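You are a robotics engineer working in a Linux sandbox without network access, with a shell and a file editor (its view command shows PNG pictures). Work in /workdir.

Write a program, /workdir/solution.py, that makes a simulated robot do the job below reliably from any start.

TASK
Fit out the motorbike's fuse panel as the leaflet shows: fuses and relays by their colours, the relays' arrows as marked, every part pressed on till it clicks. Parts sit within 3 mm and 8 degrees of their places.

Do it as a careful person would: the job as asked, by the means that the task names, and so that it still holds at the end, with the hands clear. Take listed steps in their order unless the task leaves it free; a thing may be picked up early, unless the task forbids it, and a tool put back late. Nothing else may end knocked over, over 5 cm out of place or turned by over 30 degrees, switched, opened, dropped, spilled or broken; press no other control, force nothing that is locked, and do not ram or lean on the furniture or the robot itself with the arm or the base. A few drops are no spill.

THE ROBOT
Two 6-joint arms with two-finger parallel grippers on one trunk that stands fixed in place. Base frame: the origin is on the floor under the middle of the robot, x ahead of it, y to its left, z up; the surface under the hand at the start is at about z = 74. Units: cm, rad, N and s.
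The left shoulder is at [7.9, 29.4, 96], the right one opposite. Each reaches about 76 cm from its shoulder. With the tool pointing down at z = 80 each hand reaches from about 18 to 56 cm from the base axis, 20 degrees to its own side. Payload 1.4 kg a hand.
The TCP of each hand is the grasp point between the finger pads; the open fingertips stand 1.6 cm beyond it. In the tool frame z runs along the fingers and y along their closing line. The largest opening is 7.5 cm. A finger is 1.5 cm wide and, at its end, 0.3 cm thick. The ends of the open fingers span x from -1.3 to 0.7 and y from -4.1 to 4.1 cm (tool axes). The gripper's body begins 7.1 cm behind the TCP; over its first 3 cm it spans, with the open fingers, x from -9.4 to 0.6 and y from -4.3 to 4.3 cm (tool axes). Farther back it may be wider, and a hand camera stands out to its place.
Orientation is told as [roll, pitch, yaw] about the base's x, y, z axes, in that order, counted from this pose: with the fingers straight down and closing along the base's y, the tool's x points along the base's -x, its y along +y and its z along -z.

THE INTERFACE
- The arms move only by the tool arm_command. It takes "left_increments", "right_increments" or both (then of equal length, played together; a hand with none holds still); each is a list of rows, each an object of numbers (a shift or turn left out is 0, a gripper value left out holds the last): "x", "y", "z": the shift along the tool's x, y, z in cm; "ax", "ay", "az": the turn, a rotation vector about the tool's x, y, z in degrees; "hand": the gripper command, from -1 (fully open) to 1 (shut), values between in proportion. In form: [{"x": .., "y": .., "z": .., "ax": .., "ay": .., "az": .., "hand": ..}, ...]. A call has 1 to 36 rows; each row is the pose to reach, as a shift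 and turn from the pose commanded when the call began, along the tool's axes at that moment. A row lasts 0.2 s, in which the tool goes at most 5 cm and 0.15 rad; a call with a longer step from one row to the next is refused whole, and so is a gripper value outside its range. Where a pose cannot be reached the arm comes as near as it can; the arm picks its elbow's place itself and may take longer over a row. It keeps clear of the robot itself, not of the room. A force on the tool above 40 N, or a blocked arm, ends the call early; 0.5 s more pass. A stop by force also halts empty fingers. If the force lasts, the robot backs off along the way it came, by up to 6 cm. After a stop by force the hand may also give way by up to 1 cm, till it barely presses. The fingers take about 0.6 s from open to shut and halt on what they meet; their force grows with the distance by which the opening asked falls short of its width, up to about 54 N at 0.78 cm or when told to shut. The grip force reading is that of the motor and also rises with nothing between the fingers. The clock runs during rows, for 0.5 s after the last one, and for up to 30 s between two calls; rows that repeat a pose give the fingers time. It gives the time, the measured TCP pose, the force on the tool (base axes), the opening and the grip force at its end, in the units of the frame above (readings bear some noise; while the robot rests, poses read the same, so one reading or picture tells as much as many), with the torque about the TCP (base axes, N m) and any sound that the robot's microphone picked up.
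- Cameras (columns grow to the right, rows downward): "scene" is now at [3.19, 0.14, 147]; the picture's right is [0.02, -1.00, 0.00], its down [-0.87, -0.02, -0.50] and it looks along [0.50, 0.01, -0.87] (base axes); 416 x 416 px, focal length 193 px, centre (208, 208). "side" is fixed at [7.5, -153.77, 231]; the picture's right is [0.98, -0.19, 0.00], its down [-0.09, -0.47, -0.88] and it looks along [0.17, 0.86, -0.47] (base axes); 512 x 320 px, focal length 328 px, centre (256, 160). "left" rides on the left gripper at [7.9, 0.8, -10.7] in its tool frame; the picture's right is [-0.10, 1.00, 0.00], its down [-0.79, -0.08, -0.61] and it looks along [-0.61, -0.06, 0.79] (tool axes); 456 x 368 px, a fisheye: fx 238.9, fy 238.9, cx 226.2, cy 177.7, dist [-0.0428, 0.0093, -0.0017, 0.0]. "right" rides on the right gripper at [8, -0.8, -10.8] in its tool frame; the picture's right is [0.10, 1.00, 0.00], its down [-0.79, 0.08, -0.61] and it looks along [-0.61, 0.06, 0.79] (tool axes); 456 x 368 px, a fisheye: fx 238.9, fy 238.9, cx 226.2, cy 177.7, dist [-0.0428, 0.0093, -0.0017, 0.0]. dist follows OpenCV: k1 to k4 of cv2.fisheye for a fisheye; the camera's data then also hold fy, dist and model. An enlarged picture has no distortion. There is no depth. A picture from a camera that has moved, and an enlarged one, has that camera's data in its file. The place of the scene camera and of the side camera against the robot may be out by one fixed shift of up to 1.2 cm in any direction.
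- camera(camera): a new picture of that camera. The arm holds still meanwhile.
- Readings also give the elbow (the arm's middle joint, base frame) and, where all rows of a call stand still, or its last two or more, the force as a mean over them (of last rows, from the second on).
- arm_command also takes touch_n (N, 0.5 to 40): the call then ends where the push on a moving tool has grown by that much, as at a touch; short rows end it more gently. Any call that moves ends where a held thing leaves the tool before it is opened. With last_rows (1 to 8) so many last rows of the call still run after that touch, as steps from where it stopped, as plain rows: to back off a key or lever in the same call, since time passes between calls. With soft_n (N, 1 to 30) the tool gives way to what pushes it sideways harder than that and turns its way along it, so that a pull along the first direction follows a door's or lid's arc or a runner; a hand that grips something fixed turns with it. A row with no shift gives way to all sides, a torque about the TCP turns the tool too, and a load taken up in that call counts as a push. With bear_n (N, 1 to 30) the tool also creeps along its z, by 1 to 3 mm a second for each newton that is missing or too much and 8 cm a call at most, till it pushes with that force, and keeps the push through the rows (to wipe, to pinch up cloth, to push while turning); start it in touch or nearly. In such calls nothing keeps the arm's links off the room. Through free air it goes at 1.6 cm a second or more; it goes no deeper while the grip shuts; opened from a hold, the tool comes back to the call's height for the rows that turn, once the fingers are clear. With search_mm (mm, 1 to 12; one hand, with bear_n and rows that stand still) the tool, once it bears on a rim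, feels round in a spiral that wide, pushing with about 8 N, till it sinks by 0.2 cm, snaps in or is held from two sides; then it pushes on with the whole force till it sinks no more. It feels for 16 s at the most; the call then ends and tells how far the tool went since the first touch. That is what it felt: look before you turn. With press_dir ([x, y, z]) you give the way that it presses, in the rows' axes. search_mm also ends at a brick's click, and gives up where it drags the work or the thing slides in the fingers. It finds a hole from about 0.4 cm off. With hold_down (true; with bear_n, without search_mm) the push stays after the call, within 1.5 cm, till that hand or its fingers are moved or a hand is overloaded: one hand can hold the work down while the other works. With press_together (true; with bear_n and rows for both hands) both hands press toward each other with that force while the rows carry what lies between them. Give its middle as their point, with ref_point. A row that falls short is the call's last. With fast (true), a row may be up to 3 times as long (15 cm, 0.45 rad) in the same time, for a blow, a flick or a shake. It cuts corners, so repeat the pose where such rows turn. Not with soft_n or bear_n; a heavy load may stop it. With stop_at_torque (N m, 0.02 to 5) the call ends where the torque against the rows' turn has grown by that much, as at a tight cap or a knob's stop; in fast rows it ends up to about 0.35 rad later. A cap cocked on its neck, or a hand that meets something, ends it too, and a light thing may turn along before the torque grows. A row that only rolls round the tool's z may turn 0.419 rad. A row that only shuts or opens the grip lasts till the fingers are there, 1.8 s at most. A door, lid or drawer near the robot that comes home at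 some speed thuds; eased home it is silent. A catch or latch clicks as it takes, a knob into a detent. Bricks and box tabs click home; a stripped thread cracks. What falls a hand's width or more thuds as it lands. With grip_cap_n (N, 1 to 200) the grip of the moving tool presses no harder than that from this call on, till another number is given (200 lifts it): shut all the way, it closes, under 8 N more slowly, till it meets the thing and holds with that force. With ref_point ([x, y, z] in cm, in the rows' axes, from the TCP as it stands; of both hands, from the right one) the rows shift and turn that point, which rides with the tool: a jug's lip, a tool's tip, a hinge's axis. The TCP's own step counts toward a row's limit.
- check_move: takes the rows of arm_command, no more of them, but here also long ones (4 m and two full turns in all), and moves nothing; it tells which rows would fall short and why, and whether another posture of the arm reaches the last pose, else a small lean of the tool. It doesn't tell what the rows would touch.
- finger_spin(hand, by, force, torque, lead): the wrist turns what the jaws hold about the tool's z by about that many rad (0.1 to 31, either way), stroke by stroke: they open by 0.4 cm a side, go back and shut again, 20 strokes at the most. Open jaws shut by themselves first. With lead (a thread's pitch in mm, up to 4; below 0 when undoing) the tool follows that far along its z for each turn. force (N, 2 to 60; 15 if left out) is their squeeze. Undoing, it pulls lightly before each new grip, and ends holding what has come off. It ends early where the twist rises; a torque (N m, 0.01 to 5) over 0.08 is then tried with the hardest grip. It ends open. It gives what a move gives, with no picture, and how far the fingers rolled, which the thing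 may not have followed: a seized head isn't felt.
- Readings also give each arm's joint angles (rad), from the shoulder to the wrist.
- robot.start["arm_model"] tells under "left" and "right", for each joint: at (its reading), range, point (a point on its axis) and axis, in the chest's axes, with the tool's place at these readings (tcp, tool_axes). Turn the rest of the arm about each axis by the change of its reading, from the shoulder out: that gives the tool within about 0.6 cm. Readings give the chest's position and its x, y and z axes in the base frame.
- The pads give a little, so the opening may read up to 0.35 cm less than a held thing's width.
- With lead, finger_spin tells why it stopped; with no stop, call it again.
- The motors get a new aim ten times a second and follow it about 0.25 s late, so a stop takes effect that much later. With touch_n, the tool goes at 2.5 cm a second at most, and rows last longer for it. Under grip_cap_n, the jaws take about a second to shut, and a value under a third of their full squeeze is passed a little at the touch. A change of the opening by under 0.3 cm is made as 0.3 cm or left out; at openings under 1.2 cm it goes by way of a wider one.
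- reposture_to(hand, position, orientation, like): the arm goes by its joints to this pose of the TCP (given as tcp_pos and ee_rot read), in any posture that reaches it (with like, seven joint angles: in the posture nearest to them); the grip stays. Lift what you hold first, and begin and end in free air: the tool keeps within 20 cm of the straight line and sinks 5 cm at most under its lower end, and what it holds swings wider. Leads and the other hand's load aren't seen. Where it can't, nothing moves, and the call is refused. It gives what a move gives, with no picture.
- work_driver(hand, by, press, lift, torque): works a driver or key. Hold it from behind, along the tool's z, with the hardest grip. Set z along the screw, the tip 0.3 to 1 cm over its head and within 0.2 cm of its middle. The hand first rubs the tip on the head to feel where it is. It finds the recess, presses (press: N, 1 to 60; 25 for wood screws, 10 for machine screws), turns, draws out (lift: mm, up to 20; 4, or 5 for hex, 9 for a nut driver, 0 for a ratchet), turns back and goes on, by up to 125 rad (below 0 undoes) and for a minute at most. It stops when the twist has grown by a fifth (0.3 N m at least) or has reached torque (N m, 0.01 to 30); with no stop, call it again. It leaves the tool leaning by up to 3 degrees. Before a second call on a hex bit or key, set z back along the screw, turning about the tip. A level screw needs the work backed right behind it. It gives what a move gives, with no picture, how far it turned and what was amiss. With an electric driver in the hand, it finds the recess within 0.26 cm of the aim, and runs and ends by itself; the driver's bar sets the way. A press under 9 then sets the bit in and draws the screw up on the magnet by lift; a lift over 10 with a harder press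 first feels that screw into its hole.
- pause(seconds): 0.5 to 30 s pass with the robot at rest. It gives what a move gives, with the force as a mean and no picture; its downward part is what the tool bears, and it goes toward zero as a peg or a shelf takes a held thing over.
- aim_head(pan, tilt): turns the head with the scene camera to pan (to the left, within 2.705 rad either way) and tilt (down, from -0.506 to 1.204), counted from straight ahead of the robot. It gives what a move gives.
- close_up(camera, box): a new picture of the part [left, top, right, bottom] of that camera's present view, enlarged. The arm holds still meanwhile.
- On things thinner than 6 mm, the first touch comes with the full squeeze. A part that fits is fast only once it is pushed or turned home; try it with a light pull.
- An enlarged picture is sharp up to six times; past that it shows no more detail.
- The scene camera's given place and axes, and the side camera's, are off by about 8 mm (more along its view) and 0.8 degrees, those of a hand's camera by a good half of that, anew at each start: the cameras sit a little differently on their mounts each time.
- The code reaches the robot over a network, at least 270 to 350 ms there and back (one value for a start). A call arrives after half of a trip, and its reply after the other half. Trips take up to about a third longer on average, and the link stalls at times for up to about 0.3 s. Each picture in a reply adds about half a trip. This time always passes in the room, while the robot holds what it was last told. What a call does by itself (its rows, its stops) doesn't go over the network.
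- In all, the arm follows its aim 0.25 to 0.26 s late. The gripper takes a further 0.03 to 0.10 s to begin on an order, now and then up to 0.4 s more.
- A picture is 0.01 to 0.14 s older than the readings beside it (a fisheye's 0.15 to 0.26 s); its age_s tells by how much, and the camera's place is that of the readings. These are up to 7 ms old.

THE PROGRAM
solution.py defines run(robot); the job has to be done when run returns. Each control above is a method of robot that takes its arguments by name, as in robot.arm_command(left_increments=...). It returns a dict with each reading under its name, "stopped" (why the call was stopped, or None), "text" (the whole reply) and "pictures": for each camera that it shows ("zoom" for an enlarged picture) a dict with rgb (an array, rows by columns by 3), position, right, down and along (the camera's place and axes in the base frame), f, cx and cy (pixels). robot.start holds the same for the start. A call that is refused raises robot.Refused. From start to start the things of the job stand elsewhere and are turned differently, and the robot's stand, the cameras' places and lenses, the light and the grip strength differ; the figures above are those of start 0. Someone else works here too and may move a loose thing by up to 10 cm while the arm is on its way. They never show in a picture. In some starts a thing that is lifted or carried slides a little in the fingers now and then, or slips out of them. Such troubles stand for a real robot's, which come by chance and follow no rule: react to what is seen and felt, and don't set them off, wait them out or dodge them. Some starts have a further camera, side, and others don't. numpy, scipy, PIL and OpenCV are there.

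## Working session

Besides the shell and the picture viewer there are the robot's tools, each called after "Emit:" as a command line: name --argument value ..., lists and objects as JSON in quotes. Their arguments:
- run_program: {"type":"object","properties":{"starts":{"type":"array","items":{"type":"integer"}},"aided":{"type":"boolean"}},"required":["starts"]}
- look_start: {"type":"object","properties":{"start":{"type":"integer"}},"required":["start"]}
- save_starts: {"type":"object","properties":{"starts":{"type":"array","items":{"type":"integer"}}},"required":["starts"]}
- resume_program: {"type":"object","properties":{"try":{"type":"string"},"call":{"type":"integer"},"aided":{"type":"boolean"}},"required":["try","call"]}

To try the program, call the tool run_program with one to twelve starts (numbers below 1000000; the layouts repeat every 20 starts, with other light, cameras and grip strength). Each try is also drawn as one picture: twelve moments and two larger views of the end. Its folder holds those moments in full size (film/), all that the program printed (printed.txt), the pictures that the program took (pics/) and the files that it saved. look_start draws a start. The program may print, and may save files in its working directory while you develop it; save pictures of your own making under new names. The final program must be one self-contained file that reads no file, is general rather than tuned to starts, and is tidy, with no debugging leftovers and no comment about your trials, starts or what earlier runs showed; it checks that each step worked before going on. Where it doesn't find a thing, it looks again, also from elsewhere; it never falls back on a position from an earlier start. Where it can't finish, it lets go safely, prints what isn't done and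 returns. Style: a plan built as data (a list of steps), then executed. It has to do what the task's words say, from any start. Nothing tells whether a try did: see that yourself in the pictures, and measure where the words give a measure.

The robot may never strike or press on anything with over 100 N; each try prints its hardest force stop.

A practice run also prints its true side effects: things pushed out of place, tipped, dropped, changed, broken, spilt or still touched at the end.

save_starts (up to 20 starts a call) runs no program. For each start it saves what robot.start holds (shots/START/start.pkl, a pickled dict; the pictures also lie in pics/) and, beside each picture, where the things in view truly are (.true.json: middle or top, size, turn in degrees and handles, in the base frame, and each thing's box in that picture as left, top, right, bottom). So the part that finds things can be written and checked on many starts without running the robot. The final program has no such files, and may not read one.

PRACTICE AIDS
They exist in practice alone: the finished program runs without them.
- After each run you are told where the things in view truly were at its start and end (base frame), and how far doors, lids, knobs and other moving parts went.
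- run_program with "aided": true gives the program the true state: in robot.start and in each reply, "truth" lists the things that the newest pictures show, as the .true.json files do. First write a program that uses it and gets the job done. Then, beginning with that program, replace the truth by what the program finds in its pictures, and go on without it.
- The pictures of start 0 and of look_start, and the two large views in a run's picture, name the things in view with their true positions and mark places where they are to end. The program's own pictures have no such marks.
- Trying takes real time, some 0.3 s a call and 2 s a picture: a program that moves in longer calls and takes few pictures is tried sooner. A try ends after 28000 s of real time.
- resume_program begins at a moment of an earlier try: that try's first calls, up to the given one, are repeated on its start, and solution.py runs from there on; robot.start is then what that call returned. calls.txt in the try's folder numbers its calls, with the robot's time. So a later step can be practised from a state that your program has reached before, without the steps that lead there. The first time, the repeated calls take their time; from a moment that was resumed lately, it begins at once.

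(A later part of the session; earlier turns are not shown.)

```bash
cd /workdir && cat src/i_plan.py src/k_run.py; W=200 ./lg.sh 051 116 | tail -90
```

```text
# ---------------------------------------------------------------- choosing grasps and where the hands meet

def leaning(poses):
    """By how many degrees the fingers point away from straight down."""
    return np.degrees(np.arccos(-poses[..., 2, 2].clip(-1, 1)))


def jitter(rng, *counts):
    """Sets of random steps in six numbers, each set beginning with no step at all."""
    return rng.normal(size=(*counts, 6)) * (np.arange(counts[-1]) > 0)[:, None]


def by_width(widths, measure):
    """Apply measure(width, indices) to the grasps of each opening."""
    out = np.zeros(len(widths))
    for width in np.unique(widths):
        i = np.flatnonzero(widths == width)
        out[i] = measure(width, i)
    return out


def apart(hold, poses, widths, lenient=0.0):
    """The cost of a second hand's being at each of some grasps beside a hold, both opening a little.

    Hands that close along the same line need more room, since one could shut on the other's fingers.
    """
    _, G, width, _ = hold

    def gap(balls, T, other):
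        hand = [(fingers_shape(other, PLAY), np.eye(4)), (WRIST, np.eye(4))]
        return clearance(apply(T, balls[:, :3]), balls[:, 3], hand, 0.7)

    def measure(other, i):
        T = inv(G) @ poses[i]
        out = gap(hand_balls(other, PLAY, 0.5), T, width)
        free = out > 0
        out[free] = np.minimum(out[free], gap(hand_balls(width, PLAY, 0.5), inv(T[free]), other))
        return out

    poses, widths = np.array(poses), np.array(widths)
    wrists = apply(inv(G) @ poses, (-4.4, 0, -12))
    out, i = np.full(len(poses), -1.0), np.flatnonzero(norm(wrists - (-4.4, 0, -12), axis=1) > 8)
    out[i] = by_width(widths[i], lambda other, k: measure(other, i[k]))
    return 1.2 + 4 * shortfall(out + lenient - 0.25 * (poses[:, :3, 1] @ G[:3, 1]) ** 2, 0.12, 0.45)


class Planner(Surveyor):
    """Works out by which hands and grasps a part gets from where it is to its seat."""

    def stance(self, arm, poses, widths, things, away, least, floor):
        """The cost of the hand's being at each pose with its fingers nearly shut, and of its way out by away."""
        (q, margin), (back, margin2) = arm.reach(poses), arm.reach(away)
        cost = 1.5 * shortfall(np.minimum(margin, margin2), 0.05, 0.4)
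        for angles, others, lo, hi in ((q, things[:1], floor, floor + 0.1), (q, things[1:], least, 1.0),
                                       ((2 * q + back) / 3, things[1:], least, 0), (back, things[1:], 0.4, 0)):
            i = np.flatnonzero(np.isfinite(cost))
            gap = by_width(widths[i], lambda width, k: arm.room(angles[i[k]], others, hand_balls(width, 0, 0.5)))
            cost[i] += 1.5 * shortfall(gap, lo, max(hi, lo + 1e-3))
        return cost

    def picking(self, arm, part, grasps, widths, costs):
        """The cost of picking a part up by each of some grasps. Each grasp that has failed makes for more caution."""
        poses, caution = part.pose @ grasps, min(len(part.attempts), 2)
        lean = leaning(poses)
        cost = np.where(lean < 55, (lean / (22 if part.thin else 35)) ** 2 + costs * (1 + part.thin), np.inf)
        i = np.flatnonzero(np.isfinite(cost))
        cost[i] += self.stance(arm, poses[i], widths[i], self.things(but=part), poses[i] @ part.before(grasps[i], 2.5),
                               0.2 + 0.15 * caution, (-0.15 if part.thin else 0.3) + part.table)
        return (cost + self.misgivings(arm, part, poses)) * (1 + caution / 2)

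    def misgivings(self, arm, part, poses):
        """The cost of poses for picking that leave the camera no sight of the part, or are like one that has failed."""
        eyes = (poses @ shift(-1.5 * EZ) @ arm.eye)[:, :3, 3]
        return (2.0 * blocked(part.middle, unit(eyes - part.middle), 16, self.things(but=part)[1:])
                + sum(3 * smooth(degrees_between(T, poses), 40, 10) for T in part.attempts))

    def awkward(self, part):
        """A hold that gets a part out of a tight place, with less room and the fingers askew if need be, or None."""
        g, things, options = part.grasps, self.things(but=part), []
        below = (0.45 if part.thin else 0.2) - part.table
        for arm in self.arms:
            ways = g.ways
            for size in (1, 1, 0.7, 0.5, 0.3, 0.15, 0):
                G, widths, cost = g.at(ways)
                poses = part.pose @ G
                (q, margin), (back, margin2) = arm.reach(poses), arm.reach(poses @ part.before(G, 2.5))
                slack = 5 * np.minimum(margin, margin2) - 0.1
                cost = cost * (1 + part.thin) + (leaning(poses) / 40) ** 2 + np.where(leaning(poses) < 70, 0, np.inf)
                cost += self.misgivings(arm, part, poses)
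                i = np.argsort(cost - 20 * np.minimum(slack, 0.2))[:700]
                opening = np.ceil(5 * part.opening(G[i]) - 0.4) / 5
                for angles, others, more in ((q, things[:1], below), (q, things[1:], 0),
                                             ((2 * q + back) / 3, things[1:], 0.05), (back, things[1:], -0.1)):
                    gap = by_width(opening, lambda width, k: arm.room(angles[i[k]], others, hand_balls(width, 0, 0.3)))
                    slack[i] = np.minimum(slack[i], gap + more - 9 * (opening > OPENING - 0.6))
                cost += 20 * np.clip(0.45 - slack, 0, 0.5) ** 2 - 20 * np.minimum(slack - 0.05, 0)
                i = i[np.argsort(cost[i])][:25]
                ways = (ways[i, None] + jitter(self.rng, 25, 24) * size * (0, 10, 0.1, 0.1, 7, 7)).reshape(-1, 6)
            k = i[0]
            log('awkward', arm.name, cost[k], slack[k], ways[0], leaning(poses[k]))  # dbg
            options += [(cost[k], Hold(arm, G[k], widths[k], None))] if slack[k] > 0 and np.isfinite(cost[k]) else []
        return min(options, key=lambda option: option[0], default=(0, None))[1]

    def placing(self, arm, part, grasps, widths, least=0.3):
        """The cost of seating a part that is held by each of some grasps, and the best of its twins for that.

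        A fuse that is pinched by its narrow sides tips over when it is pressed.
        """
        lean = leaning(grasps)
        i = np.flatnonzero(lean < 50)
        costs = np.full((len(part.twins), len(grasps)), np.inf)
        for cost, twin in zip(costs, part.twins):
            poses = part.seat @ twin @ grasps[i]
            cost[i] = (lean[i] / 25) ** 2 + self.stance(arm, poses, widths[i], self.things(but=part),
                                                        shift((part.entry + 4) * EZ) @ poses, least, 0) / 2
        return costs.min(0) + 6 * part.thin * grasps[:, 0, 1] ** 2, part.twins[costs.argmin(0)]

    def placing_as_held(self, part):
        arm, G, width, _ = part.hold
        costs, twins = self.placing(arm, part, G[None], np.array([width]), 0.05)
        return costs[0], twins[0]

    def resting(self, part):
        """A pose of the tool that lays a held part on a free stretch of the table, from where it can be fitted."""
        arm, count = part.hand, 6000
        places = self.rng.uniform((-20, -20, 0), (12, 30, 0), (count, 3))
        rests = self.rng.choice(part.rests, count) @ self.rng.choice(part.twins, count)
        poses = shift(places) @ turn(EZ, self.rng.uniform(0, 360, count)) @ rests @ shift(-part.shape.middle)
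        corners, poses = apply(poses, part.corners), poses @ inv(part.belief.T)
        balls = hand_balls(arm.width + 2 * PLAY, 0, 0.5)
        lowest, hand = corners[..., 2].min(1), (apply(poses, balls[:, :3])[..., 2] - balls[:, 3]).min(1) - 0.1
        lift = shift(-np.minimum(lowest, hand)[:, None] * EZ)
        poses, corners, drop = lift @ poses, apply(lift, corners), np.maximum(lowest - hand, 0)
        cost = (shortfall(1.5 - drop, 0, 1.5) + drop + (np.abs(rests[:, 2, 2]) > 0.5) + poses[:, 2, 2]
                + 2 * shortfall(clearance(corners, np.zeros(corners.shape[1]), self.things()[1:], 4), 1, 4)
                + norm(places - (-10, 0, 0), axis=1) / 15 + shortfall(arm.reach(poses)[1], 0.05, 0.3))
        i = np.argsort(cost)[:300]
        cost[i] += self.stance(arm, poses[i], np.full(len(i), arm.width), self.things(),
                               shift(4 * EZ) @ poses[i], 0.5, -0.1)
        options, held = [], part.belief
        for k in [k for k in i[np.argsort(cost[i])] if np.isfinite(cost[k])][:40:4]:
            part.hand, part.belief = None, held.moved(left=poses[k])
            options.append((cost[k] + min(self.chain(part)[0], 20), k))
            part.hand, part.belief = arm, held
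            if options[-1][0] < cost[k] + 6:
                break
        if not options:
            raise Trouble(f'there is no room to lay the {part.name} down')
        log('resting', part.name, np.array(options).T[0], (poses[min(options)[1]] @ held.T)[:3, 2:].T.ravel(), drop[min(options)[1]])  # dbg
        return poses[min(options)[1]]

    def meeting(self, part, hold, following):
        """A pose for a part, low over the table, at which one hand can leave its hold and the other come to its own."""
        rng = np.random.default_rng(part.handlings)
        poses = pose(Rotation.random(5000, rng).as_matrix(), rng.uniform((-18, -14, 10), (-2, 14, 26), (5000, 3)))
        things, giver, taker = self.things(but=part), hold.arm, following.arm
        stops = [(h.arm, h.grasp @ shift(-back * EZ)) for back in (0, 6) for h in (hold, following)]
        for size in (0.25, 0.12, 0):
            angles, margins = zip(*(arm.reach(poses @ T) for arm, T in stops))
            a, b = angles[:2]
            cost = (shortfall(np.array(margins), 0.06, 0.5).sum(0) + poses[:, 2, 3] / 15
                    + norm(poses[:, :2, 3] - (-11, 2), axis=1) / 25 + 0.1 * np.abs(a - giver.q).max(1))
            i = np.argsort(cost)[:min(60, np.isfinite(cost).sum())]
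            for (arm, _), q in zip(stops, angles):
                cost[i] += shortfall(arm.room(q[i], things, hand_balls(3.5)), 2.0, 3.0)
            i = [k for k in i[np.argsort(cost[i])][:12] if np.isfinite(cost[k])
                 and taker.room(b[k], giver.things(a[k])[2:], hand_balls(3.5)) > 1.5
                 and giver.room(a[k], taker.things(b[k])[2:], hand_balls(3.5)) > 1.5]
            if not i:
                return None
            steps = jitter(rng, len(i), 60) * size * (10, 10, 10, 1, 1, 1)
            best, poses = poses[i[0]], (poses[i, None] @ twist(steps)).reshape(-1, 4, 4)
        return best

    def chains(self, part, breadth):
        """Lists of holds that lead to the seat, each with its cost, the cheapest first."""
        g = part.grasps
        last = {arm: self.placing(arm, part, g.poses, g.widths)[0] + 2 * g.costs for arm in self.arms}
        if part.hand:
            starts, options = [(0.0, part.hold)], [(self.placing_as_held(part)[0], [part.hold])]
        else:
            starts, options = [], []
            for arm in self.arms:
                cost = self.picking(arm, part, g.poses, g.widths, g.costs)
                k = np.argmin(cost + last[arm])
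                options.append((cost[k] + last[arm][k], [g.by(arm, k)]))
                starts += [(cost[k], g.by(arm, k)) for k in g.best(cost, 45 * breadth)]
        for arm in self.arms:
            takers = g.best(last[arm], 150 * breadth if part.hand else 40 * breadth)
            options += [(cost + total, [hold, g.by(arm, k)]) for cost, hold in starts if hold.arm is not arm
                        for total, k in self.passes(g, hold, takers, last[arm])]
        if min(cost for cost, _ in options) > 5:
            options += self.detours(g, starts, last, breadth)
        return sorted((option for option in options if np.isfinite(option[0])), key=lambda option: option[0])

    @staticmethod
    def passes(g, hold, takers, ahead):
        """The two best of some grasps to take a part over from a hold, each with its cost and that which lies ahead."""
        cost = ahead[takers] + apart(hold, g.poses[takers], g.widths[takers])
        return [(cost[k], takers[k]) for k in np.argsort(cost)[:2] if np.isfinite(cost[k])]

    def detours(self, g, starts, last, breadth):
        """Chains in which the other hand holds the part for a while and gives it back."""
        options, middles = [], np.flatnonzero(g.ways[:, 1] % (90 if breadth == 1 else 45) == 0)
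        for arm in self.arms:
            sources = [start for start in starts if start[1].arm is arm][:25 * breadth]
            ahead, then = np.full(len(g.poses), np.inf), np.zeros(len(g.poses), int)
            for k in g.best(last[arm], 16 * breadth) if sources else []:
                cost = last[arm][k] + apart(g.by(arm, k), g.poses[middles], g.widths[middles]) + g.costs[middles]
                better = cost < ahead[middles]
                ahead[middles[better]], then[middles[better]] = cost[better], k
            takers = g.best(ahead, 80 * breadth)
            options += [(cost + total, [hold, g.by(self.other(arm), k), g.by(arm, then[k])])
                        for cost, hold in sources for total, k in self.passes(g, hold, takers, ahead)]
        return options

    def polish(self, part, cost, holds):
        """Shift each hold of a chain a little to where it costs the least."""
        holds = list(holds)
        for size, j in itertools.product((1, 0.7, 0.4), [j for j, hold in enumerate(holds) if hold.way is not None]):
            arm, ways = holds[j].arm, holds[j].way + jitter(self.rng, 50) * size * (0, 8, 0.1, 0.1, 0, 0)
            ways[:, 2] = ways[:, 2].clip(0.3, 0.95)
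            G, widths, own = part.grasps.at(ways)
            costs = sum(apart(other, G, widths) for other in holds[max(j - 1, 0):j] + holds[j + 1:j + 2])
            costs = costs + (self.picking(arm, part, G, widths, own) if j == 0 else own if j < len(holds) - 1 else 0)
            if j == len(holds) - 1:
                costs = costs + self.placing(arm, part, G, widths)[0] + 2 * own
            k = costs.argmin()
            if np.isfinite(costs[0]):
                cost, holds[j] = cost + costs[k] - costs[0], Hold(arm, G[k], widths[k], ways[k])
        return cost, holds

    def chain(self, part, breadth=1):
        """The cost and the list of the best holds that lead to the seat and for which the hands can meet."""
        def possible(option):
            return all(self.meeting(part, *pair) is not None for pair in zip(option[1], option[1][1:]))

        found = list(itertools.islice(filter(possible, self.chains(part, breadth)[:14 * breadth]), 3))
        found = sorted(found + [self.polish(part, *option) for option in found], key=lambda option: option[0])
        cost, holds = next(filter(possible, found), (np.inf, []))
        log('chain', part.name, cost, [(h[0].name, (np.round(h[1][:3, 2], 1) + 0).tolist(), (np.round(h[1][:3, 1], 1) + 0).tolist(), np.round(apply(h[1], (0.11, 0, TIP)), 1).tolist()) for h in holds], [round(float(apart(a, [b.grasp], [b.width])[0]), 1) for a, b in zip(holds, holds[1:])])  # dbg
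        return cost, holds

    def holds(self, part):
        """The holds by which to go on with a part; a lone first one if it has to be got into the open.

        There are none if a held part had better be laid down, or a lying one cannot be grasped.
        """
        if part.hand and self.placing_as_held(part)[0] < 4 and part.handlings < 7:
            return [part.hold]
        cost, holds = self.chain(part)
        if cost > 8:
            cost, holds = min((cost, holds), self.chain(part, 3), key=lambda chain: chain[0])
        if part.hand:
            return [] if part.handlings > 4 or cost > 8 + 2 * part.layings else holds
        return holds or [hold for hold in [self.awkward(part)] if hold]


# ---------------------------------------------------------------- the job

# The steps in the leaflet's order: what is done, and the skill that does it with its arguments.
PLAN = [('find the panel', Fitter.find_panel, ()),
        ('find the loose things', Fitter.survey, ()),
        ('calibrate the left arm', Fitter.ready, ('left',)),
        ('calibrate the right arm', Fitter.ready, ('right',))]
PLAN += [(f'fit the {name}', Fitter.fit, (name,))
         for name in ('blue relay', 'white relay', 'flasher can', 'ignition unit',
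                      'yellow fuse', 'green fuse', 'red fuse', 'blue fuse', 'lid')]


def run(robot):
    fitter, steps = Fitter(robot), list(PLAN)
    return dev_run(fitter, steps)  # dbg
    try:
        while steps:
            _, skill, arguments = steps[0]
            skill(fitter, *arguments)
            steps.pop(0)
    except TROUBLES as trouble:
        print(f'Stopped because {trouble}. Not done: {", ".join(step[0] for step in steps)}.')
    try:
        fitter.let_go()
    except TROUBLES as trouble:
        print(f'The hands are not clear because {trouble}.')
1035 socket left .66 1461 [-.32 .42 -.21] [.26 -1.18 -.4]
1035 slid? .48 .63 539 516
1035 track lid .63 516 [.09 -. -.03 4.33 -.19 .32]
1035 gauge [.1 -.33 .99] False
1036 TEXT arm_command left hand out of reach, approached as far as the arm can: row 2 (row 2: joint 4, 6 at its end (1 is at the shoulder); short by .5 cm and .07 rad)
1037 TEXT arm_command left hand out of reach, approached as far as the arm can: row 2 (row 2: joint 4, 6 at its end (1 is at the shoulder); short by .5 cm and .07 rad)
1038 TEXT arm_command left hand out of reach, approached as far as the arm can: row 2 (row 2: joint 4, 6 at its end (1 is at the shoulder); short by .5 cm and .07 rad)
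1039 TEXT arm_command left hand out of reach, approached as far as the arm can: row 1 (row 1: joint 4, 6 at its end (1 is at the shoulder); short by .2 cm and .052 rad)
1040 TEXT arm_command left hand out of reach, approached as far as the arm can: row 2 (row 2: joint 4, 6 at its end (1 is at the shoulder); short by .4 cm and .07 rad)
1041 socket left .62 1256 [-.4 .17 -.14] [-.5 -1.92 .54]
1041 track lid .61 489 [.05 .06 -.02 .89 -.66 .07]
1041 gauge [.07 .29 .84] False
1042 TEXT arm_command left hand out of reach, approached as far as the arm can: row 1 (row 1: joint 4, 6 at its end (1 is at the shoulder); short by .5 cm and .07 rad)
1043 TEXT arm_command left hand out of reach, approached as far as the arm can: row 1 (row 1: joint 4, 6 at its end (1 is at the shoulder); short by .5 cm and .07 rad)
1044 TEXT arm_command left hand out of reach, approached as far as the arm can: row 1 (row 1: joint 4, 6 at its end (1 is at the shoulder); short by .5 cm and .07 rad)
1045 TEXT arm_command left hand out of reach, approached as far as the arm can: row 1 (row 1: joint 4, 6 at its end (1 is at the shoulder); short by .5 cm and .07 rad)
1046 TEXT arm_command left hand out of reach, approached as far as the arm can: row 1 (row 1: joint 4, 6 at its end (1 is at the shoulder); short by .6 cm and .07 rad)
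1047 socket left .62 1254 [-.34 .2 -.] [-1.39 -.05 .66]
1047 track lid .61 466 [.03 -.03 -.02 .64 -.57 .13]
1047 gauge [-.13 .36 .67] False
1048 TEXT arm_command left hand out of reach, approached as far as the arm can: row 2 (row 2: joint 4, 6 at its end (1 is at the shoulder); short by .5 cm and .07 rad)
1049 TEXT arm_command left hand out of reach, approached as far as the arm can: row 2 (row 2: joint 4, 6 at its end (1 is at the shoulder); short by .6 cm and .087 rad)
1050 TEXT arm_command left hand out of reach, approached as far as the arm can: row 1 (row 1: joint 4, 6 at its end (1 is at the shoulder); short by .3 cm and .052 rad)
1051 TEXT arm_command left hand out of reach, approached as far as the arm can: row 2 (row 2: joint 4, 6 at its end (1 is at the shoulder); short by .5 cm and .087 rad)
1052 TEXT arm_command left hand out of reach, approached as far as the arm can: row 2 (row 2: joint 4, 6 at its end (1 is at the shoulder); short by .6 cm and .087 rad)
1052 checkpoint hover lid
1052 press [-1.76 -4.44 -1.79] [-.47 .76 .48] .73 [6.68 -6.47 12.63] 3.4
1053 TEXT arm_command left hand out of reach, approached as far as the arm can: row 1 (row 1: joint 4, 6 at its end (1 is at the shoulder); short by .5 cm and .035 rad)
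1053 press [-1.76 -4.44 -1.79] [-.49 .76 .46] .74 [7.58 -5.68 14.23] 3.4
1054 TEXT arm_command left hand out of reach, approached as far as the arm can: row 1 (row 1: joint 4, 6 at its end (1 is at the shoulder); short by .5 cm and .035 rad)
1054 press [-1.76 -4.65 -1.78] [-.51 .8 .47] .75 [7.77 -6.89 14.03] 3.4
1055 TEXT arm_command left hand out of reach, approached as far as the arm can: row 1 (row 1: joint 4, 6 at its end (1 is at the shoulder); short by .6 cm and .052 rad)
1055 press [-1.7 -4.34 -1.74] [-.51 .83 .42] .73 [2.09 -2.85 15.51] 3.4
1056 TEXT arm_command left hand out of reach, approached as far as the arm can: row 1 (row 1: joint 4, 6 at its end (1 is at the shoulder); short by .3 cm and .035 rad)
1056 press [-1.59 -4.29 -1.71] [-.51 .86 .38] .71 [2.27 -4.05 16.51] 3.4
1057 TEXT arm_command left hand out of reach, approached as far as the arm can: row 1 (row 1: joint 4, 6 at its end (1 is at the shoulder); short by .3 cm and .035 rad)
1057 press [-1.59 -4.44 -1.79] [-.52 .89 .37] .74 [6.95 -6.39 18.43] 3.4
1058 TEXT arm_command left hand out of reach, approached as far as the arm can: row 1 (row 1: joint 4, 6 at its end (1 is at the shoulder); short by .5 cm and .035 rad)
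1058 press [-1.59 -4.44 -1.79] [-.54 .91 .33] .71 [3.46 -4.27 19.01] 3.4
1059 TEXT arm_command left hand out of reach, approached as far as the arm can: row 1 (row 1: joint 4, 6 at its end (1 is at the shoulder); short by .4 cm and .035 rad)
1059 press [-1.47 -4.39 -1.77] [-.53 .94 .3] .73 [7.43 -5.9 21.33] 3.4
1060 TEXT arm_command left hand out of reach, approached as far as the arm can: row 1 (row 1: joint 4, 6 at its end (1 is at the shoulder); short by .5 cm and .035 rad)
1060 press [-1.47 -4.39 -1.66] [-.54 .96 .29] .75 [7.71 -7.8 22.93] 3.4
1061 TEXT arm_command left hand out of reach, approached as far as the arm can: row 1 (row 1: joint 4, 6 at its end (1 is at the shoulder); short by .6 cm and .035 rad)
1061 press [-1.25 -4.13 -1.76] [-.53 1. .25] .73 [4.32 -6.08 23.91] 3.4
1062 TEXT arm_command left hand out of reach, approached as far as the arm can: row 1 (row 1: joint 4, 6 at its end (1 is at the shoulder); short by .4 cm and .035 rad)
1062 press [-1.25 -4.18 -1.79] [-.58 1.02 .14] .64 [7.69 -8.21 24.93] 3.4
1063 TEXT arm_command left hand out of reach, approached as far as the arm can: row 1 (row 1: joint 4, 6 at its end (1 is at the shoulder); short by .6 cm and .035 rad)
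1063 press [-1.02 -3.78 -1.64] [-.62 1.08 -.03] .44 [3.03 -3.67 23.71] 3.4
1064 TEXT arm_command left hand out of reach, approached as far as the arm can: row 1 (row 1: joint 4, 6 at its end (1 is at the shoulder); short by .3 cm and .035 rad)
1064 press [-1.13 -3.78 -1.63] [-.65 1.12 -.13] .38 [6.49 -8.4 25.32] 3.4
1065 TEXT arm_command left hand out of reach, approached as far as the arm can: row 1 (row 1: joint 4, 6 at its end (1 is at the shoulder); short by .5 cm and .035 rad)
1065 press [-.96 -3.83 -1.67] [-.66 1.18 -.21] .3 [7.09 -8.3 25.33] 3.4
1066 TEXT arm_command left hand out of reach, approached as far as the arm can: row 1 (row 1: joint 4, 6 at its end (1 is at the shoulder); short by .5 cm and .035 rad)
1066 press [-.96 -3.58 -1.65] [-.7 1.22 -.32] .2 [3.1 -5.98 26.01] 3.4
1067 TEXT arm_command left hand out of reach, approached as far as the arm can: row 1 (row 1: joint 4, 6 at its end (1 is at the shoulder); short by .4 cm and .035 rad)
1067 press [-.96 -3.48 -1.59] [-.71 1.25 -.36] .2 [1.59 -5.57 28.1] 3.4
1068 press [-.85 -3.33 -1.52] [-.72 1.26 -.41] .21 [2.18 -5.38 30.8] 3.4
1069 press [-.9 -3.48 -1.48] [-.75 1.3 -.42] .23 [9.13 -11.43 32.33] 3.4
1070 TEXT arm_command left hand out of reach, approached as far as the arm can: row 1 (row 1: joint 4, 6 at its end (1 is at the shoulder); short by .6 cm and .035 rad)
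1070 press [-.68 -3.13 -1.53] [-.77 1.34 -.48] .18 [.96 -5.88 32.79] 3.4
1071 press [-.68 -3.38 -1.55] [-.81 1.37 -.49] .24 [9.81 -10.05 36.34] 3.4
1073 STOPPED stopped in row 21 (left hand): the force on the tool passed its limit at 54 N (the readings are from after the stop); the commanded pose is now the measured one
1073 TROUBLE the left arm was stopped: stopped in row 21 (left hand): the force on the tool passed its limit at 54 N (the readings are from after the stop); the commanded pose is now the measured one 
1075 track lid .58 961 [-.05 -.15 .01 -.24 .93 -.96]
1078 track lid .56 1003 [-.01 -.27 -.06 -2.12 .41 -.34]
1079 socket left .61 1433 [-.08 -.12 .14] [.04 -.01 -.29]
1079 track lid .59 626 [. -.11 -.04 -.34 .21 -.09]
1079 gauge [-.02 -.21 2.19] False
1084 socket left .63 1334 [-.11 -.11 .09] [.07 -.22 -.06]
1084 track lid .65 606 [-.01 -.02 -. -.05 .24 -.21]
1084 gauge [-.02 -.02 1.19] False
1087 checkpoint hover lid
1087 press [.1 .07 -.01] [.01 .03 .97] .97 [4.1 -1.13 -1.08] 3.45
1088 press [.21 .07 -.01] [-.03 .06 .83] .83 [3.3 -.72 -.08] 3.45
1089 press [.21 .07 -.01] [-.05 .05 .77] .8 [3.38 -1.03 1.62] 3.45
1090 press [.38 .06 .05] [-.02 .02 .67] .71 [-2.9 1.92 2.19] 3.45
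1091 press [.26 -.28 .19] [.02 .12 .28] .29 [-.8 .2 .5] 3.45
1092 press [.26 -.28 .19] [-.02 .05 .2] .26 [-5. 2.73 2.88] 3.45
1093 press [.26 -.04 .22] [-.01 .06 .15] .24 [-3.01 2.31 4.49] 3.45
1094 press [.27 .11 .14] [.02 .08 .1] .24 [-5.03 1.92 7.07] 3.45
1095 press [.09 -.13 .11] [-.05 .06 -.06] .24 [1.83 2.06 14.82] 3.45
1096 TEXT arm_command heard: snap
1096 press [-.65 -.26 -.04] [-.09 .1 -.19] .2 [.81 2.95 19.51] 3.45
1098 eased [-.04 -.01 -.23 -.52 -.62 .27] [1.3 .89 .51] snap
1102 socket left .64 1560 [-.1 -.1 .2] [.12 -.5 -.09]
1102 check lid .77 953 [.02 .04 .09 .03 .66 .4] True
1102 SEATED lid
1102 checkpoint lid
1103 END
```

```bash
cd /workdir && cat src/f_parts.py src/g_bench.py; grep -h -o "out of reach[^\n]*" -r runs/051_start116/*.txt | head; ls runs/051_start116 | head -30; cat hooks.py
```

```text
# ---------------------------------------------------------------- the parts and the ways to hold them

def sides(yaw, width, breadth, height, foot=0.0):
    """A pair of a part's side faces: their middle frame, their width apart and size, points on them, and a cost."""
    points = np.array(list(itertools.product(np.linspace(-0.5, 0.5, 13), [0], np.linspace(-0.5, 0.5, 13))))
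    size = breadth, height, breadth if breadth > 0.45 else width
    return shift((foot + height / 2) * EZ) @ turn(EZ, yaw), width, size, points * (breadth, 0, height), 0.0


def ends(shape, breadth, height, cost=1.0):
    """A part's top and the tips of its blades, or the end of its plug, as a pair of faces."""
    tips = shape.points[shape.points[:, 2] < shape.low[2] + 0.01]
    points = tips[:, [0, 2, 1]] * (1, 0, 1) if len(tips) > 4 else sides(0, 0, breadth, height)[3]
    frame, width = shift(shape.middle[2] * EZ) @ turn(EX, 90), shape.high[2] - shape.low[2]
    return frame, width, (breadth, height, breadth), points, cost


# An arm, its tool's pose in a part's frame, its opening, and the way to grasp unless the hold is already taken.
Hold = collections.namedtuple('Hold', 'arm grasp width way')


class Grasps:
    """Poses of the tool in a part's frame, each with its opening and a cost that grows as the hold gets weaker.

    A way to grasp is a row of six: the number of a pair of faces, the lean about the closing line, how deep and how
    far aside the fingers take hold as shares of the faces, and the two angles by which they are askew.
    """

    def __init__(self, *faces):
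        self.faces = [(frame @ turn(EZ, flip), *rest) for frame, *rest in faces for flip in (0, 180)]
        ways = np.array(list(itertools.product(range(len(self.faces)), range(-180, 180, 15), (0.35, 0.5, 0.7, 0.92),
                                               np.linspace(-0.48, 0.48, 7), [0], [0])))
        self.firmest = [self.hold(face, ways[ways[:, 0] == k])[1].max() for k, face in enumerate(self.faces)]
        self.ways = ways[np.isfinite(self.at(ways)[2])]
        self.poses, self.widths, self.costs = self.at(self.ways)

    @staticmethod
    def hold(face, ways):
        """The poses for some ways on one pair of faces, and three measures of each.

        They are how widely the pads bear, how far from the middle, and how far they reach over the faces' edges.
        """
        frame, width, (breadth, height, reach), points, _ = face
        _, lean, depth, aside, roll, yaw = ways.T
        c, s = np.abs(np.cos(np.radians(lean))), np.abs(np.sin(np.radians(lean)))
        tip = np.c_[aside * (c * breadth + s * height) - FINGER[0, 1:3].mean(), 0 * c,
                    (depth - 0.5) * (c * height + s * reach) - TIP]
        G, inside = aimed(lean=lean) @ turn(EX, roll) @ turn(EZ, yaw) @ shift(tip), np.inf
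        for side in (-0.5, 0.5):
            x, _, z = np.moveaxis(apply(inv(G), points + side * width * EY), -1, 0)
            a, b, _, _ = finger_section(z)
            inside = np.minimum(inside, np.min([x - a, b - x, TIP - z, z - TIP + 2.6], 0))
        share = (inside > 0) / np.maximum((inside > 0).sum(1, keepdims=True), 1)
        centre = share @ points
        return frame @ G, (share * norm(points - centre[:, None], axis=2)).sum(1), np.abs(centre[:, 0]), inside.max(1)

    def at(self, ways):
        poses, widths, costs = np.zeros((len(ways), 4, 4)), np.zeros(len(ways)), np.zeros(len(ways))
        for k in np.unique(ways[:, 0]).astype(int):
            i, face = ways[:, 0] == k, self.faces[k]
            poses[i], firm, off, bite = self.hold(face, ways[i])
            firm /= self.firmest[k]
            widths[i], costs[i] = face[1], face[4] + 0.4 * off - np.log(firm + 1e-6) + 1.5 * shortfall(bite, 0.2, 0.55)
            costs[np.flatnonzero(i)[firm < 0.4]] = np.inf
        return poses, widths, costs + (ways[:, 4:] ** 2).sum(1) / 150

    def by(self, arm, k):
        return Hold(arm, self.poses[k], self.widths[k], self.ways[k])

    def best(self, cost, count):
        """The indices of the cheapest grasps, with few alike among them."""
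        kinds = self.ways[:, :2] @ (360, 1)
        order = np.lexsort((cost, kinds))
        rank = np.arange(len(order)) - np.searchsorted(kinds[order], kinds[order])
        order = order[np.argsort(cost[order] + 0.15 * rank)][:count]
        return order[np.isfinite(cost[order])]


class Part:
    """A part with its seat on the panel, and what is believed about its pose.

    The belief is told in the world while the part lies or sits, and in the tool's frame while a hand holds it.
    The entry is how far the part goes down from first meeting its socket.
    """

    def __init__(self, name, shape, paint, seat, entry, twins, rests, grasps):
        self.name, self.shape, self.paint, self.seat, self.entry = name, shape, paint, shift(seat), entry
        self.twins, self.grasps = turn(EZ, np.arange(twins) * 360 / twins), grasps
        self.rests = np.array([pose(Rotation.align_vectors([-EZ], [down])[0].as_matrix()) for down in rests])
        self.corners = np.unique(shape.points.round(3), axis=0)
        self.belief, self.hand, self.width, self.missed_at, self.attempts = None, None, 0.0, [], []
        self.entered = self.clicked = self.seated = False
        self.handlings = self.layings = self.presses = 0
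        self.round, self.clear = name == 'flasher can', name == 'lid'
        self.arrow = np.zeros(4) if twins == 1 else None

    @property
    def pose(self):
        return self.hand.pose @ self.belief.T if self.hand else self.belief.T

    @property
    def middle(self):
        return apply(self.pose, self.shape.middle)

    @property
    def gripped(self):
        return self.hand.width > 0.5 * self.width

    @property
    def hold(self):
        return Hold(self.hand, inv(self.belief.T), self.hand.width, None)

    @property
    def thin(self):
        return self.shape.span < 2

    @property
    def bottom(self):
        return apply(self.pose, self.corners)[:, 2].min()

    @property
    def table(self):
        """The height at which the table seems to be, judged by the part if it lies on it."""
        return self.bottom * (self.bottom < 0.5)

    @property
    def flips(self):
        """The turns that may be mistaken for none: a fuse on its head shows almost the outline of an upright one."""
        return [np.eye(4), shift(self.shape.high[2] * EZ) @ turn(EX, 180)] if self.thin else [np.eye(4)]

    def opening(self, G):
        """How wide the fingers must be to pass over the part at a grasp."""
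        return 2 * np.abs(apply(inv(G), self.corners)[..., 1]).max(-1)

    def before(self, G, gap):
        """The step back from a grasp that leaves a gap between the fingertips and the part."""
        overlap = np.minimum(TIP - apply(inv(G), self.corners)[..., 2].min(-1), 3.2)
        return shift(-(overlap + gap)[..., None] * EZ)

    def lying(self, X, yaws, rests=None):
        """Poses of the part around a point, resting in each of its ways."""
        turns = turn(EZ, np.asarray(yaws))[:, None] @ (self.rests if rests is None else rests)
        return (shift(X) @ turns @ shift(-self.shape.middle)).reshape(-1, 4, 4)

    def read_arrow(self, view):
        """Add what a view shows of a relay's arrow, and turn the belief the way that it most likely points."""
        if self.arrow is None:
            return
        face = level(np.array(list(itertools.product(np.linspace(-1.15, 1.15, 24), repeat=2))), self.shape.high[2])
        X = apply(self.belief.T, face)
        sight = view.camera[:3, 3] - X
        u = view.project(X)
        seen = ~view.hidden(u, norm(sight, axis=1) - 0.2) & ((u > 0) & (u < view.size)).all(1)
        facing = unit(sight[0]) @ self.belief.T[:3, 2]
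        if facing < 0.15 or seen.mean() < 0.4:
            return
        rgb = view.sample(u)[seen, 0]
        mark = rgb[:, 0] * (1 if self.paint == 'blue' else -1)
        turns = turn(EZ, np.arange(4) * 90)
        x, y, _ = np.moveaxis(apply(inv(turns), face[seen]), -1, 0)
        inside = (x < ARROW[1, 0]) & (np.abs(y) < ARROW[2, 1] * (x - ARROW[0, 0]) / (ARROW[1, 0] - ARROW[0, 0]))
        inside = inside - inside.mean(1, keepdims=True)
        match = unit(inside) @ (mark - mark.mean()) / np.hypot(norm(mark - mark.mean()), 3 * len(mark) ** 0.5)
        self.arrow += match * smooth(match.max(), 0.4, 0.7) * seen.mean()
        best = self.arrow.argmax()
        log('arrow', facing, seen.mean(), match, self.arrow)  # dbg
        self.belief, self.arrow = self.belief.moved(right=turns[best]), np.roll(self.arrow, -best)

    @property
    def arrow_known(self):
        return self.arrow is None or self.arrow[0] - self.arrow[1:].max() > 0.12


def make_parts():
    can, unit_shape = flasher_shape(), ignition_shape()
    relay = Grasps(sides(0, 2.8, 2.8, 3.0), sides(90, 2.8, 2.8, 3.0), ends(relay_shape('blue'), 2.6, 2.6))
    fuse = Grasps(sides(0, 0.5, 1.85, 1.25), sides(90, 1.87, 0.5, 1.25), ends(fuse_shape('blue'), 1.2, 0.6, 1.5))
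    parts = [Part(f'{colour} relay', relay_shape(colour), colour, (3.6, y, TOP), 1.25, 1,
                  [EX, EY, -EX, -EY, -EZ, EZ], relay) for colour, y in RELAY_Y.items()]
    parts += [Part(f'{colour} fuse', fuse_shape(colour), colour, (BLOCK_AT[0], y, TOP + BLOCK_HEIGHT), 0.65, 2,
                   [EY, EX, -EZ, EZ], fuse) for colour, y in FUSE_Y.items()]
    parts += [Part('flasher can', can, 'metal', FLASHER_AT, 1.36, 2, [*level(circle(1, 8)[:4], 0), -EZ, EZ],
                   Grasps(*(sides(yaw, 3.0, 0.4, 3.3) for yaw in range(0, 180, 30)), ends(can, 2.2, 2.2))),
              Part('ignition unit', unit_shape, 'red', IGNITION_AT + 1.25 * EZ, 1.22, 2, [EX, EY, -EZ, EZ],
                   Grasps(sides(0, 5.6, 2.4, 3.6), sides(90, 2.42, 5.6, 3.6), ends(unit_shape, 1.2, 2.6))),
              Part('lid', lid_shape(), 'metal', BLOCK_AT, BLOCK_HEIGHT, 2, [-EZ], Grasps(sides(90, 3.45, 6, 1.9, 0.5)))]
    return {part.name: part for part in parts}


# ---------------------------------------------------------------- the bench as the cameras find it

TABLE_HEIGHT = 74
TABLE = Shape([box((0, 0, -10), (300, 300, 20), 'hidden')])
SHELF = Shape([box((4.5, 0, 84.5), (25, 88, 5), 'hidden'), box((-2, 0, 120), (14, 14, 66), 'hidden')])


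def balance(view, T):
    """The gains that make the panel's white and grey fittings neutral."""
    rgb, solid, _ = view.patches(PANEL, T, 120)
    grey = np.median(rgb[np.isin(PANEL.paint[solid], (PAINT['grey'], PAINT['white']))], 0)
    return grey.mean() / grey


class Bench:
    """Knows where the robot, the panel and the loose things are."""

    def __init__(self, robot):
        self.link = Link(robot)
        self.arms = [Arm(self.link, 'left'), Arm(self.link, 'right')]
        self.parts = make_parts()
        self.ground = [(TABLE, shift((TABLE_HEIGHT + 10) * EZ)), (SHELF, np.eye(4))]
        self.fixtures, self.head, self.lens, self.gains = {}, None, None, 1.0
        self.rng = np.random.default_rng(0)

    def other(self, arm):
        return self.arms[arm is self.arms[0]]

    def things(self, arm=None, but=None, nor=None):
        """What an arm has to keep clear of, or with no arm named all that is on the table, but for up to two parts."""
        parts = [p for p in self.parts.values()
                 if p.belief and p not in (but, nor) and (not p.hand or arm and p.hand is not arm)]
        return (self.ground + list(self.fixtures.values())
                + [(p.shape, p.pose) for p in parts] + (self.other(arm).things() if arm else []))

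    def go(self, arm, T):
        """Take a hand to a pose by a clear way."""
        q, margin = arm.reach(T)
        if margin < 0:
            raise Trouble(f'the {arm.name} arm cannot reach its aim')
        arm.follow(arm.route(q, self.things(arm)), 2.5 if arm.held else 4.0)

    def park(self, *arms):
        for arm in arms:
            q = joints(shift((20, 26 * arm.side, 5)) @ aimed(50 * arm.side))
            if np.abs(arm.q - q).max() > 0.15:
                arm.follow(arm.route(q, self.things(arm)), 2.5 if arm.held else 4.0)

    def overview(self, points):
        """The head camera's view of some points, put together from close-ups."""
        X = apply(inv(self.head), points)
        u = np.clip(X[:, :2] / X[:, 2:] * self.lens['f'] + (self.lens['cx'], self.lens['cy']), 0, len(self.lens['rgb']))
        lo, hi = u.min(0), u.max(0)
        width, height = hi - lo
        count = int(np.ceil(width / height - 0.3))
        half = max(height / 2, width / count / 2) + 1
        centres = np.linspace(lo[0] + half, hi[0] - half, count) if count > 1 else [lo[0] + width / 2]
        pictures = [self.link.close_up('scene', (x, lo[1] + height / 2), half) for x in centres]
        views = [View(picture, self.head, self.gains) for picture in pictures]
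        whole = views[0]
        for view in views[1:]:
            scale = whole.f / view.f
            place = np.c_[np.eye(2) * scale, whole.c - view.c * scale]
            size = np.array([int(place[0, 2] + view.size[0] * scale), whole.size[1]])
            rgb = cv2.warpAffine(view.rgb, place, size.tolist(), borderMode=cv2.BORDER_REPLICATE)
            rgb[:, :whole.size[0] - 2] = whole.rgb[:, :-2]
            whole = whole.but(rgb=rgb, size=size)
        return whole

    def find_panel(self):
        """Find the panel with the head camera and make its frame the world's."""
        self.park(*self.arms)
        for pan, tilt, centre in ((0.08, 1.0, (50, 7)), (0.4, 1.0, (45, 30)), (-0.3, 1.0, (45, -18))):
            self.link.call('aim_head', pan=pan, tilt=tilt)
            self.lens = self.link.call('camera', camera='scene')['pictures']['scene']
            self.head, around = camera_pose(self.lens), shift((*centre, TABLE_HEIGHT))
            view = self.overview(apply(around, level(SQUARE * 28, 0)))
            doubt = spread((5, 5, 1.2), (1, 1, 6))
            guesses = candidates(view, PANEL, around @ turn(EZ, np.arange(-24, 25, 6)), 20, 3, 80)
            T = max((Fit(view, PANEL, T, doubt, 8) for _, T in guesses), key=lambda fit: fit.score).T
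            view = self.overview(apply(T, PANEL.points))
            fit = best_fit(view, PANEL, T, doubt, 1.0)
            log('panel', fit.score, deg(fit.T)); show('panel', view, (PANEL, fit.T))  # dbg
            if fit.score > 0.4:
                self.gains, world = balance(view, fit.T), inv(fit.T)
                self.head = world @ self.head
                self.ground = [(TABLE, np.eye(4)), (SHELF, world), (PANEL, np.eye(4))]
                for arm in self.arms:
                    arm.base = world @ arm.shoulder
                return
        raise Trouble('the fuse panel is not in view')

    def sight_panel(self, arm, radius):
        """Fit the panel in a picture of a hand's camera and let the arm learn from it."""
        view = arm.view(PANEL.middle, 12 + radius / 2, self.things(arm)[3:])
        doubt = spread(radius, 1.5 * radius)
        guesses = candidates(view, PANEL, turn(EZ, radius * np.array([-1.2, 0, 1.2])), radius, 2, 90)
        fits = [Fit(view, PANEL, T, doubt, 26, spacing=9) for _, T in [*guesses, (0, np.eye(4))]]
        fit = max(fits, key=lambda fit: fit.score)
        log('sight', arm.name, np.array([f.score for f in fits]), deg(fit.T)); show('sight', view, (PANEL, fit.T))  # dbg
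        if fit.score > 0.45:
            if not arm.sightings:
                arm.gains = balance(view, fit.T)
            arm.learn(view, fit)

    def sight_fingers(self, arm):
        """Find where the hand's camera sits against its fingers."""
        belief = Belief(np.eye(4), spread(0.5, 0.6, arm.mount))
        for width, radius in ((5.0, 1.2), (1.5, 0.5)):
            arm.grip(width)
            view = arm.view(apply(arm.pose, (-1.5, 0, -1)), 5).but(camera=arm.eye, screens=[])
            belief, fit = belief.after(view, fingers_shape(arm.width), radius, 0.01, 0.1)
            log('fingers', arm.name, fit.score, deg(belief.T)); show('fingers', view, (fingers_shape(arm.width), fit.T))  # dbg
            if fit.score < 0.3:
                return False
        arm.eye = inv(belief.T) @ arm.eye
        arm.errors[18:] = untwist(belief.T)
        return True

    def calibrate(self, arm):
        """Learn an arm's errors from pictures of its fingers and of the panel."""
        self.park(self.other(arm))
        rng = np.random.default_rng(1)
        turns = aimed(rng.uniform(-130, 130, 1500), rng.uniform(0, 75, 1500), rng.uniform(-180, 180, 1500))
        poses = arm.standpoints(PANEL.middle, 27, turns, 0.35)
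        q, margin = arm.reach(poses)
        q = q[(margin > 0.15) & (poses[:, 2, 3] > 13) & ((poses @ arm.eye)[:, 2, 2] < -0.55)]
        q = q[arm.room(q, [(shape, shift(4 * EZ - 3 * EX) @ T) for shape, T in self.things(arm)]) > 2.5]
        chosen = [q[np.argmax((arm.frames(q)[:, 6] @ arm.eye)[:, 2, 3])]]
        while len(chosen) < 8:
            chosen.append(q[np.argmax(norm((q[:, None] - chosen) * (2, 2, 1.5, 1, 1, 0.6), axis=2).min(1))])
        for spot in ((-12, 8 * arm.side, 16), (-16, 20, 16), (-10, -14, 18), (-16, 0, 22)):
            self.go(arm, shift(spot) @ aimed(-20 * arm.side, 15, -25 * arm.side))
            if self.sight_fingers(arm):
                break
        else:
            raise Trouble(f'the {arm.name} camera does not make out its fingers')
        while chosen:
            q = chosen.pop(np.argmin(np.abs(arm.q - chosen).max(1)) if arm.sightings else 0)
            arm.follow(arm.route(q, self.things(arm)))
            self.link.call('pause', seconds=0.5)
            self.sight_panel(arm, (5.0, 3.0, 2.0)[min(len(arm.sightings), 2)])
        if len(arm.sightings) < 5:
            raise Trouble(f'the {arm.name} camera does not make out the panel')


out of reach, approached as far as the arm ca
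out of reach, approached as far as the arm ca
out of reach, approached as far as the arm ca
out of reach, approached as far as the arm ca
out of reach, approached as far as the arm ca
out of reach, approached as far as the arm ca
out of reach, approached as far as the arm ca
out of reach, approached as far as the arm ca
out of reach, approached as far as the arm ca
out of reach, approached as far as the arm ca
calls.txt
ck_068_cal.pkl
ck_1052_hover_lid.pkl
ck_1087_hover_lid.pkl
ck_1102_lid.pkl
ck_140_hover_blue_relay.pkl
ck_162_blue_relay.pkl
ck_260_hover_white_relay.pkl
ck_276_white_relay.pkl
ck_347_hover_flasher_can.pkl
ck_368_flasher_can.pkl
ck_562_hover_ignition_unit.pkl
ck_582_ignition_unit.pkl
ck_649_hover_yellow_fuse.pkl
ck_671_yellow_fuse.pkl
ck_746_hover_green_fuse.pkl
ck_759_green_fuse.pkl
ck_826_hover_red_fuse.pkl
ck_851_red_fuse.pkl
ck_924_hover_blue_fuse.pkl
ck_937_blue_fuse.pkl
d001_panel.jpg
d001_panel.pkl
d002_survey.jpg
d002_survey.pkl
d003_fingers.jpg
d003_fingers.pkl
d004_fingers.jpg
d004_fingers.pkl
d005_sight.jpg
# ======== dev hooks
import pickle, time, os, sys
np.set_printoptions(precision=2, suppress=True, linewidth=170)
VERBOSE=False; _T0=time.time(); _N=[0]; _LINK=[None]
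def deg(T): return untwist(T)*[1,1,1,57.3,57.3,57.3]
def log(*a):
    L=_LINK[0]
    a=[round(float(x),2) if isinstance(x,(float,np.floating)) else x for x in a]
    print('[%4.0f %3d t%4.0f]'%(time.time()-_T0,getattr(L,'n',0),L.readings.get('t',0) if L else 0),*a,flush=True,file=sys.stdout if os.getcwd()=='/workdir' else open('log.txt','a'))
def draw(v,things,scale=1.0,gamma=0.7,spacing=5):
    im=(255*(np.clip(v.rgb[...,::-1],0,255)/255.)**gamma).astype(np.uint8); im=cv2.resize(im,None,fx=scale,fy=scale,interpolation=cv2.INTER_CUBIC)
    for sh,TT in things:
        o=Outline(v,sh,TT,spacing)
        if len(o.u)<1: continue
        o.measure(5); s=o.match(np.zeros(len(o.u)),1.5)[2]
        for u,k in zip(o.u,s): cv2.circle(im,tuple(int(round(((a+.5)*scale-.5)*8)) for a in u),7,(0,255,0) if k>.35 else (255,0,255),-1,cv2.LINE_AA,3)
    return im
def show(tag,v,*things,**more):
    _N[0]+=1; name='d%03d_%s'%(_N[0],tag.replace(' ','_'))
    if _LINK[0] is None or os.getcwd()=='/workdir': return
    im=draw(v,things); cv2.putText(im,name,(2,12),0,0.45,(0,255,255),1); cv2.imwrite(name+'.jpg',im)
    pk=lambda L:[(s.solids,T) for s,T in L]
    pickle.dump(dict(rgb=np.clip(v.rgb+.5,0,255).astype(np.uint8),f=v.f,c=v.c,camera=v.camera,screens=pk(v.screens),things=pk(things),**more),open(name+'.pkl','wb'))
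def unshow(f):
    d=pickle.load(open(f,'rb')); v=View.__new__(View); up=lambda L:[(Shape(s),T) for s,T in L]
    v.rgb=d['rgb'].astype(np.float32); v.f=d['f']; v.c=d['c']; v.camera=d['camera']; v.screens=up(d['screens']); v.size=np.array(v.rgb.shape[1::-1]); v.d=d
    return v,up(d['things'])
_init,_call=Link.__init__,Link.call
def _i(self,robot): _init(self,robot); _LINK[0]=self; self.n=0
def _c(self,control,**k):
    self.n+=1; r=_call(self,control,**k)
    if r.get('stopped'): log('STOPPED',r['stopped'])
    extra=[l for l in r['text'].split('\n') if not re.match(r'(t:|left_|right_|chest|head pan|stops so far|stopped in|(left|right) joints allow|$)',l)]
    if extra and control!='close_up': log('TEXT',control,' | '.join(extra)[:400])
    return r
import re
Link.__init__,Link.call=_i,_c

def _pack(o):
    import io
    class P(pickle.Pickler):
        def persistent_id(s,x):
            if _LINK[0] is not None and x is _LINK[0].robot: return 'robot'
            if x is PANEL: return 'PANEL'
            if isinstance(x,type) and x.__name__ in('Shape','Arm','Link','Bench','Part','Belief','View','Planner','Surveyor','Grasps','Fitter') : return x.__name__
    f=io.BytesIO(); P(f).dump(o); return f.getvalue()
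def checkpoint(o,tag):
    if os.getcwd()=='/workdir': return
    open('ck_%03d_%s.pkl'%(_LINK[0].n,tag.replace(' ','_')),'wb').write(_pack(o)); log('checkpoint',tag)
def restore(path,robot=None):
    class U(pickle.Unpickler):
        def persistent_load(s,x): return robot if x=='robot' else globals()[x]
    o=U(open(path,'rb')).load(); _LINK[0]=o.link
    if not hasattr(o.link,'sizes'): o.link.sizes=dict(scene=np.array([416,416]),left=np.array([456,368]),right=np.array([456,368]))
    return o
def true_parts(b,s):
    sys.path.insert(0,'/workdir'); from truth import truth
    T=truth(s%20); P=np.array([*np.array(T['fuse stand']['centre'][:2])+(14.3,-11.6),74])
    return {k:dict(t,at=np.array(t['centre'])-P) for k,t in T.items()}
def start_number(): return int(re.search(r'start(\d+)',os.getcwd()).group(1))

def dev_run(b,steps):
    import traceback
    if 'STEPS' in globals(): b,steps=STEPS(b,steps)
    for what,skill,args in steps:
        log('=====',what)
        try: skill(b,*args)
        except Trouble as t:
            log('FAILED',what,t); print('FAILED',what,t)
            if skill is not Fitter.fit: return
            try: b.let_go()
            except Trouble as t: log('FAILED let go',t); return
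        except Exception: log('CRASH',traceback.format_exc()); print('CRASH',what); return
        if what=='calibrate the right arm': checkpoint(b,'cal')
    b.let_go(); log('END')
def resumed(robot,path):
    b=restore(path,robot); b.link.readings=robot.pause(seconds=0.5); return b
```

```bash
cd /workdir && sed -n 1036,1042p runs/051_start116/calls.txt | cut -c1-600; sed -n 1072,1075p runs/051_start116/calls.txt | cut -c1-600; for r in runs/04[5-9]* runs/051*; do [ -f $r/log.txt ] && c=$(grep -c "out of reach" $r/log.txt) && [ $c -gt 0 ] && echo $r $c; done; grep -h "TEXT" runs/051*/log.txt runs/04[5-9]*/log.txt | sed 's/.*TEXT //; s/[0-9.]\+/N/g' | sort | uniq -c | sort -rn | head -20
```

```text
1036 1910.0 s arm_command
1037 1911.2 s arm_command
1038 1912.4 s arm_command
1039 1913.5 s arm_command
1040 1914.8 s arm_command
1041 1915.1 s close_up
1042 1916.4 s arm_command
1072 1952.3 s arm_command
1073 1957.3 s arm_command
1074 1959.3 s arm_command
1075 1959.6 s close_up
runs/045_start65 1
runs/046_start65 1
runs/047_start82 1
runs/051_start102 1
runs/051_start107 1
runs/051_start116 33
    317 arm_command heard: snap
     36 camera taken
     33 arm_command left hand out of reach, approached as far as the arm can: row N (row N: joint N, N at its end (N is at the shoulder); short by N cm and N rad)
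      2 arm_command left hand out of reach, approached as far as the arm can: row N (row N: the arm can't take that pose from this posture; short by N cm and N rad)
      1 arm_command right hand out of reach, approached as far as the arm can: row N (row N: the arm would meet the robot's body; short by N cm and N rad)
      1 arm_command right hand out of reach, approached as far as the arm can: row N (row N: the arm would meet the other arm; short by N cm and N rad)
      1 arm_command left hand out of reach, approached as far as the arm can: row N (row N: the arm would meet the robot's body; short by N cm and N rad)
```

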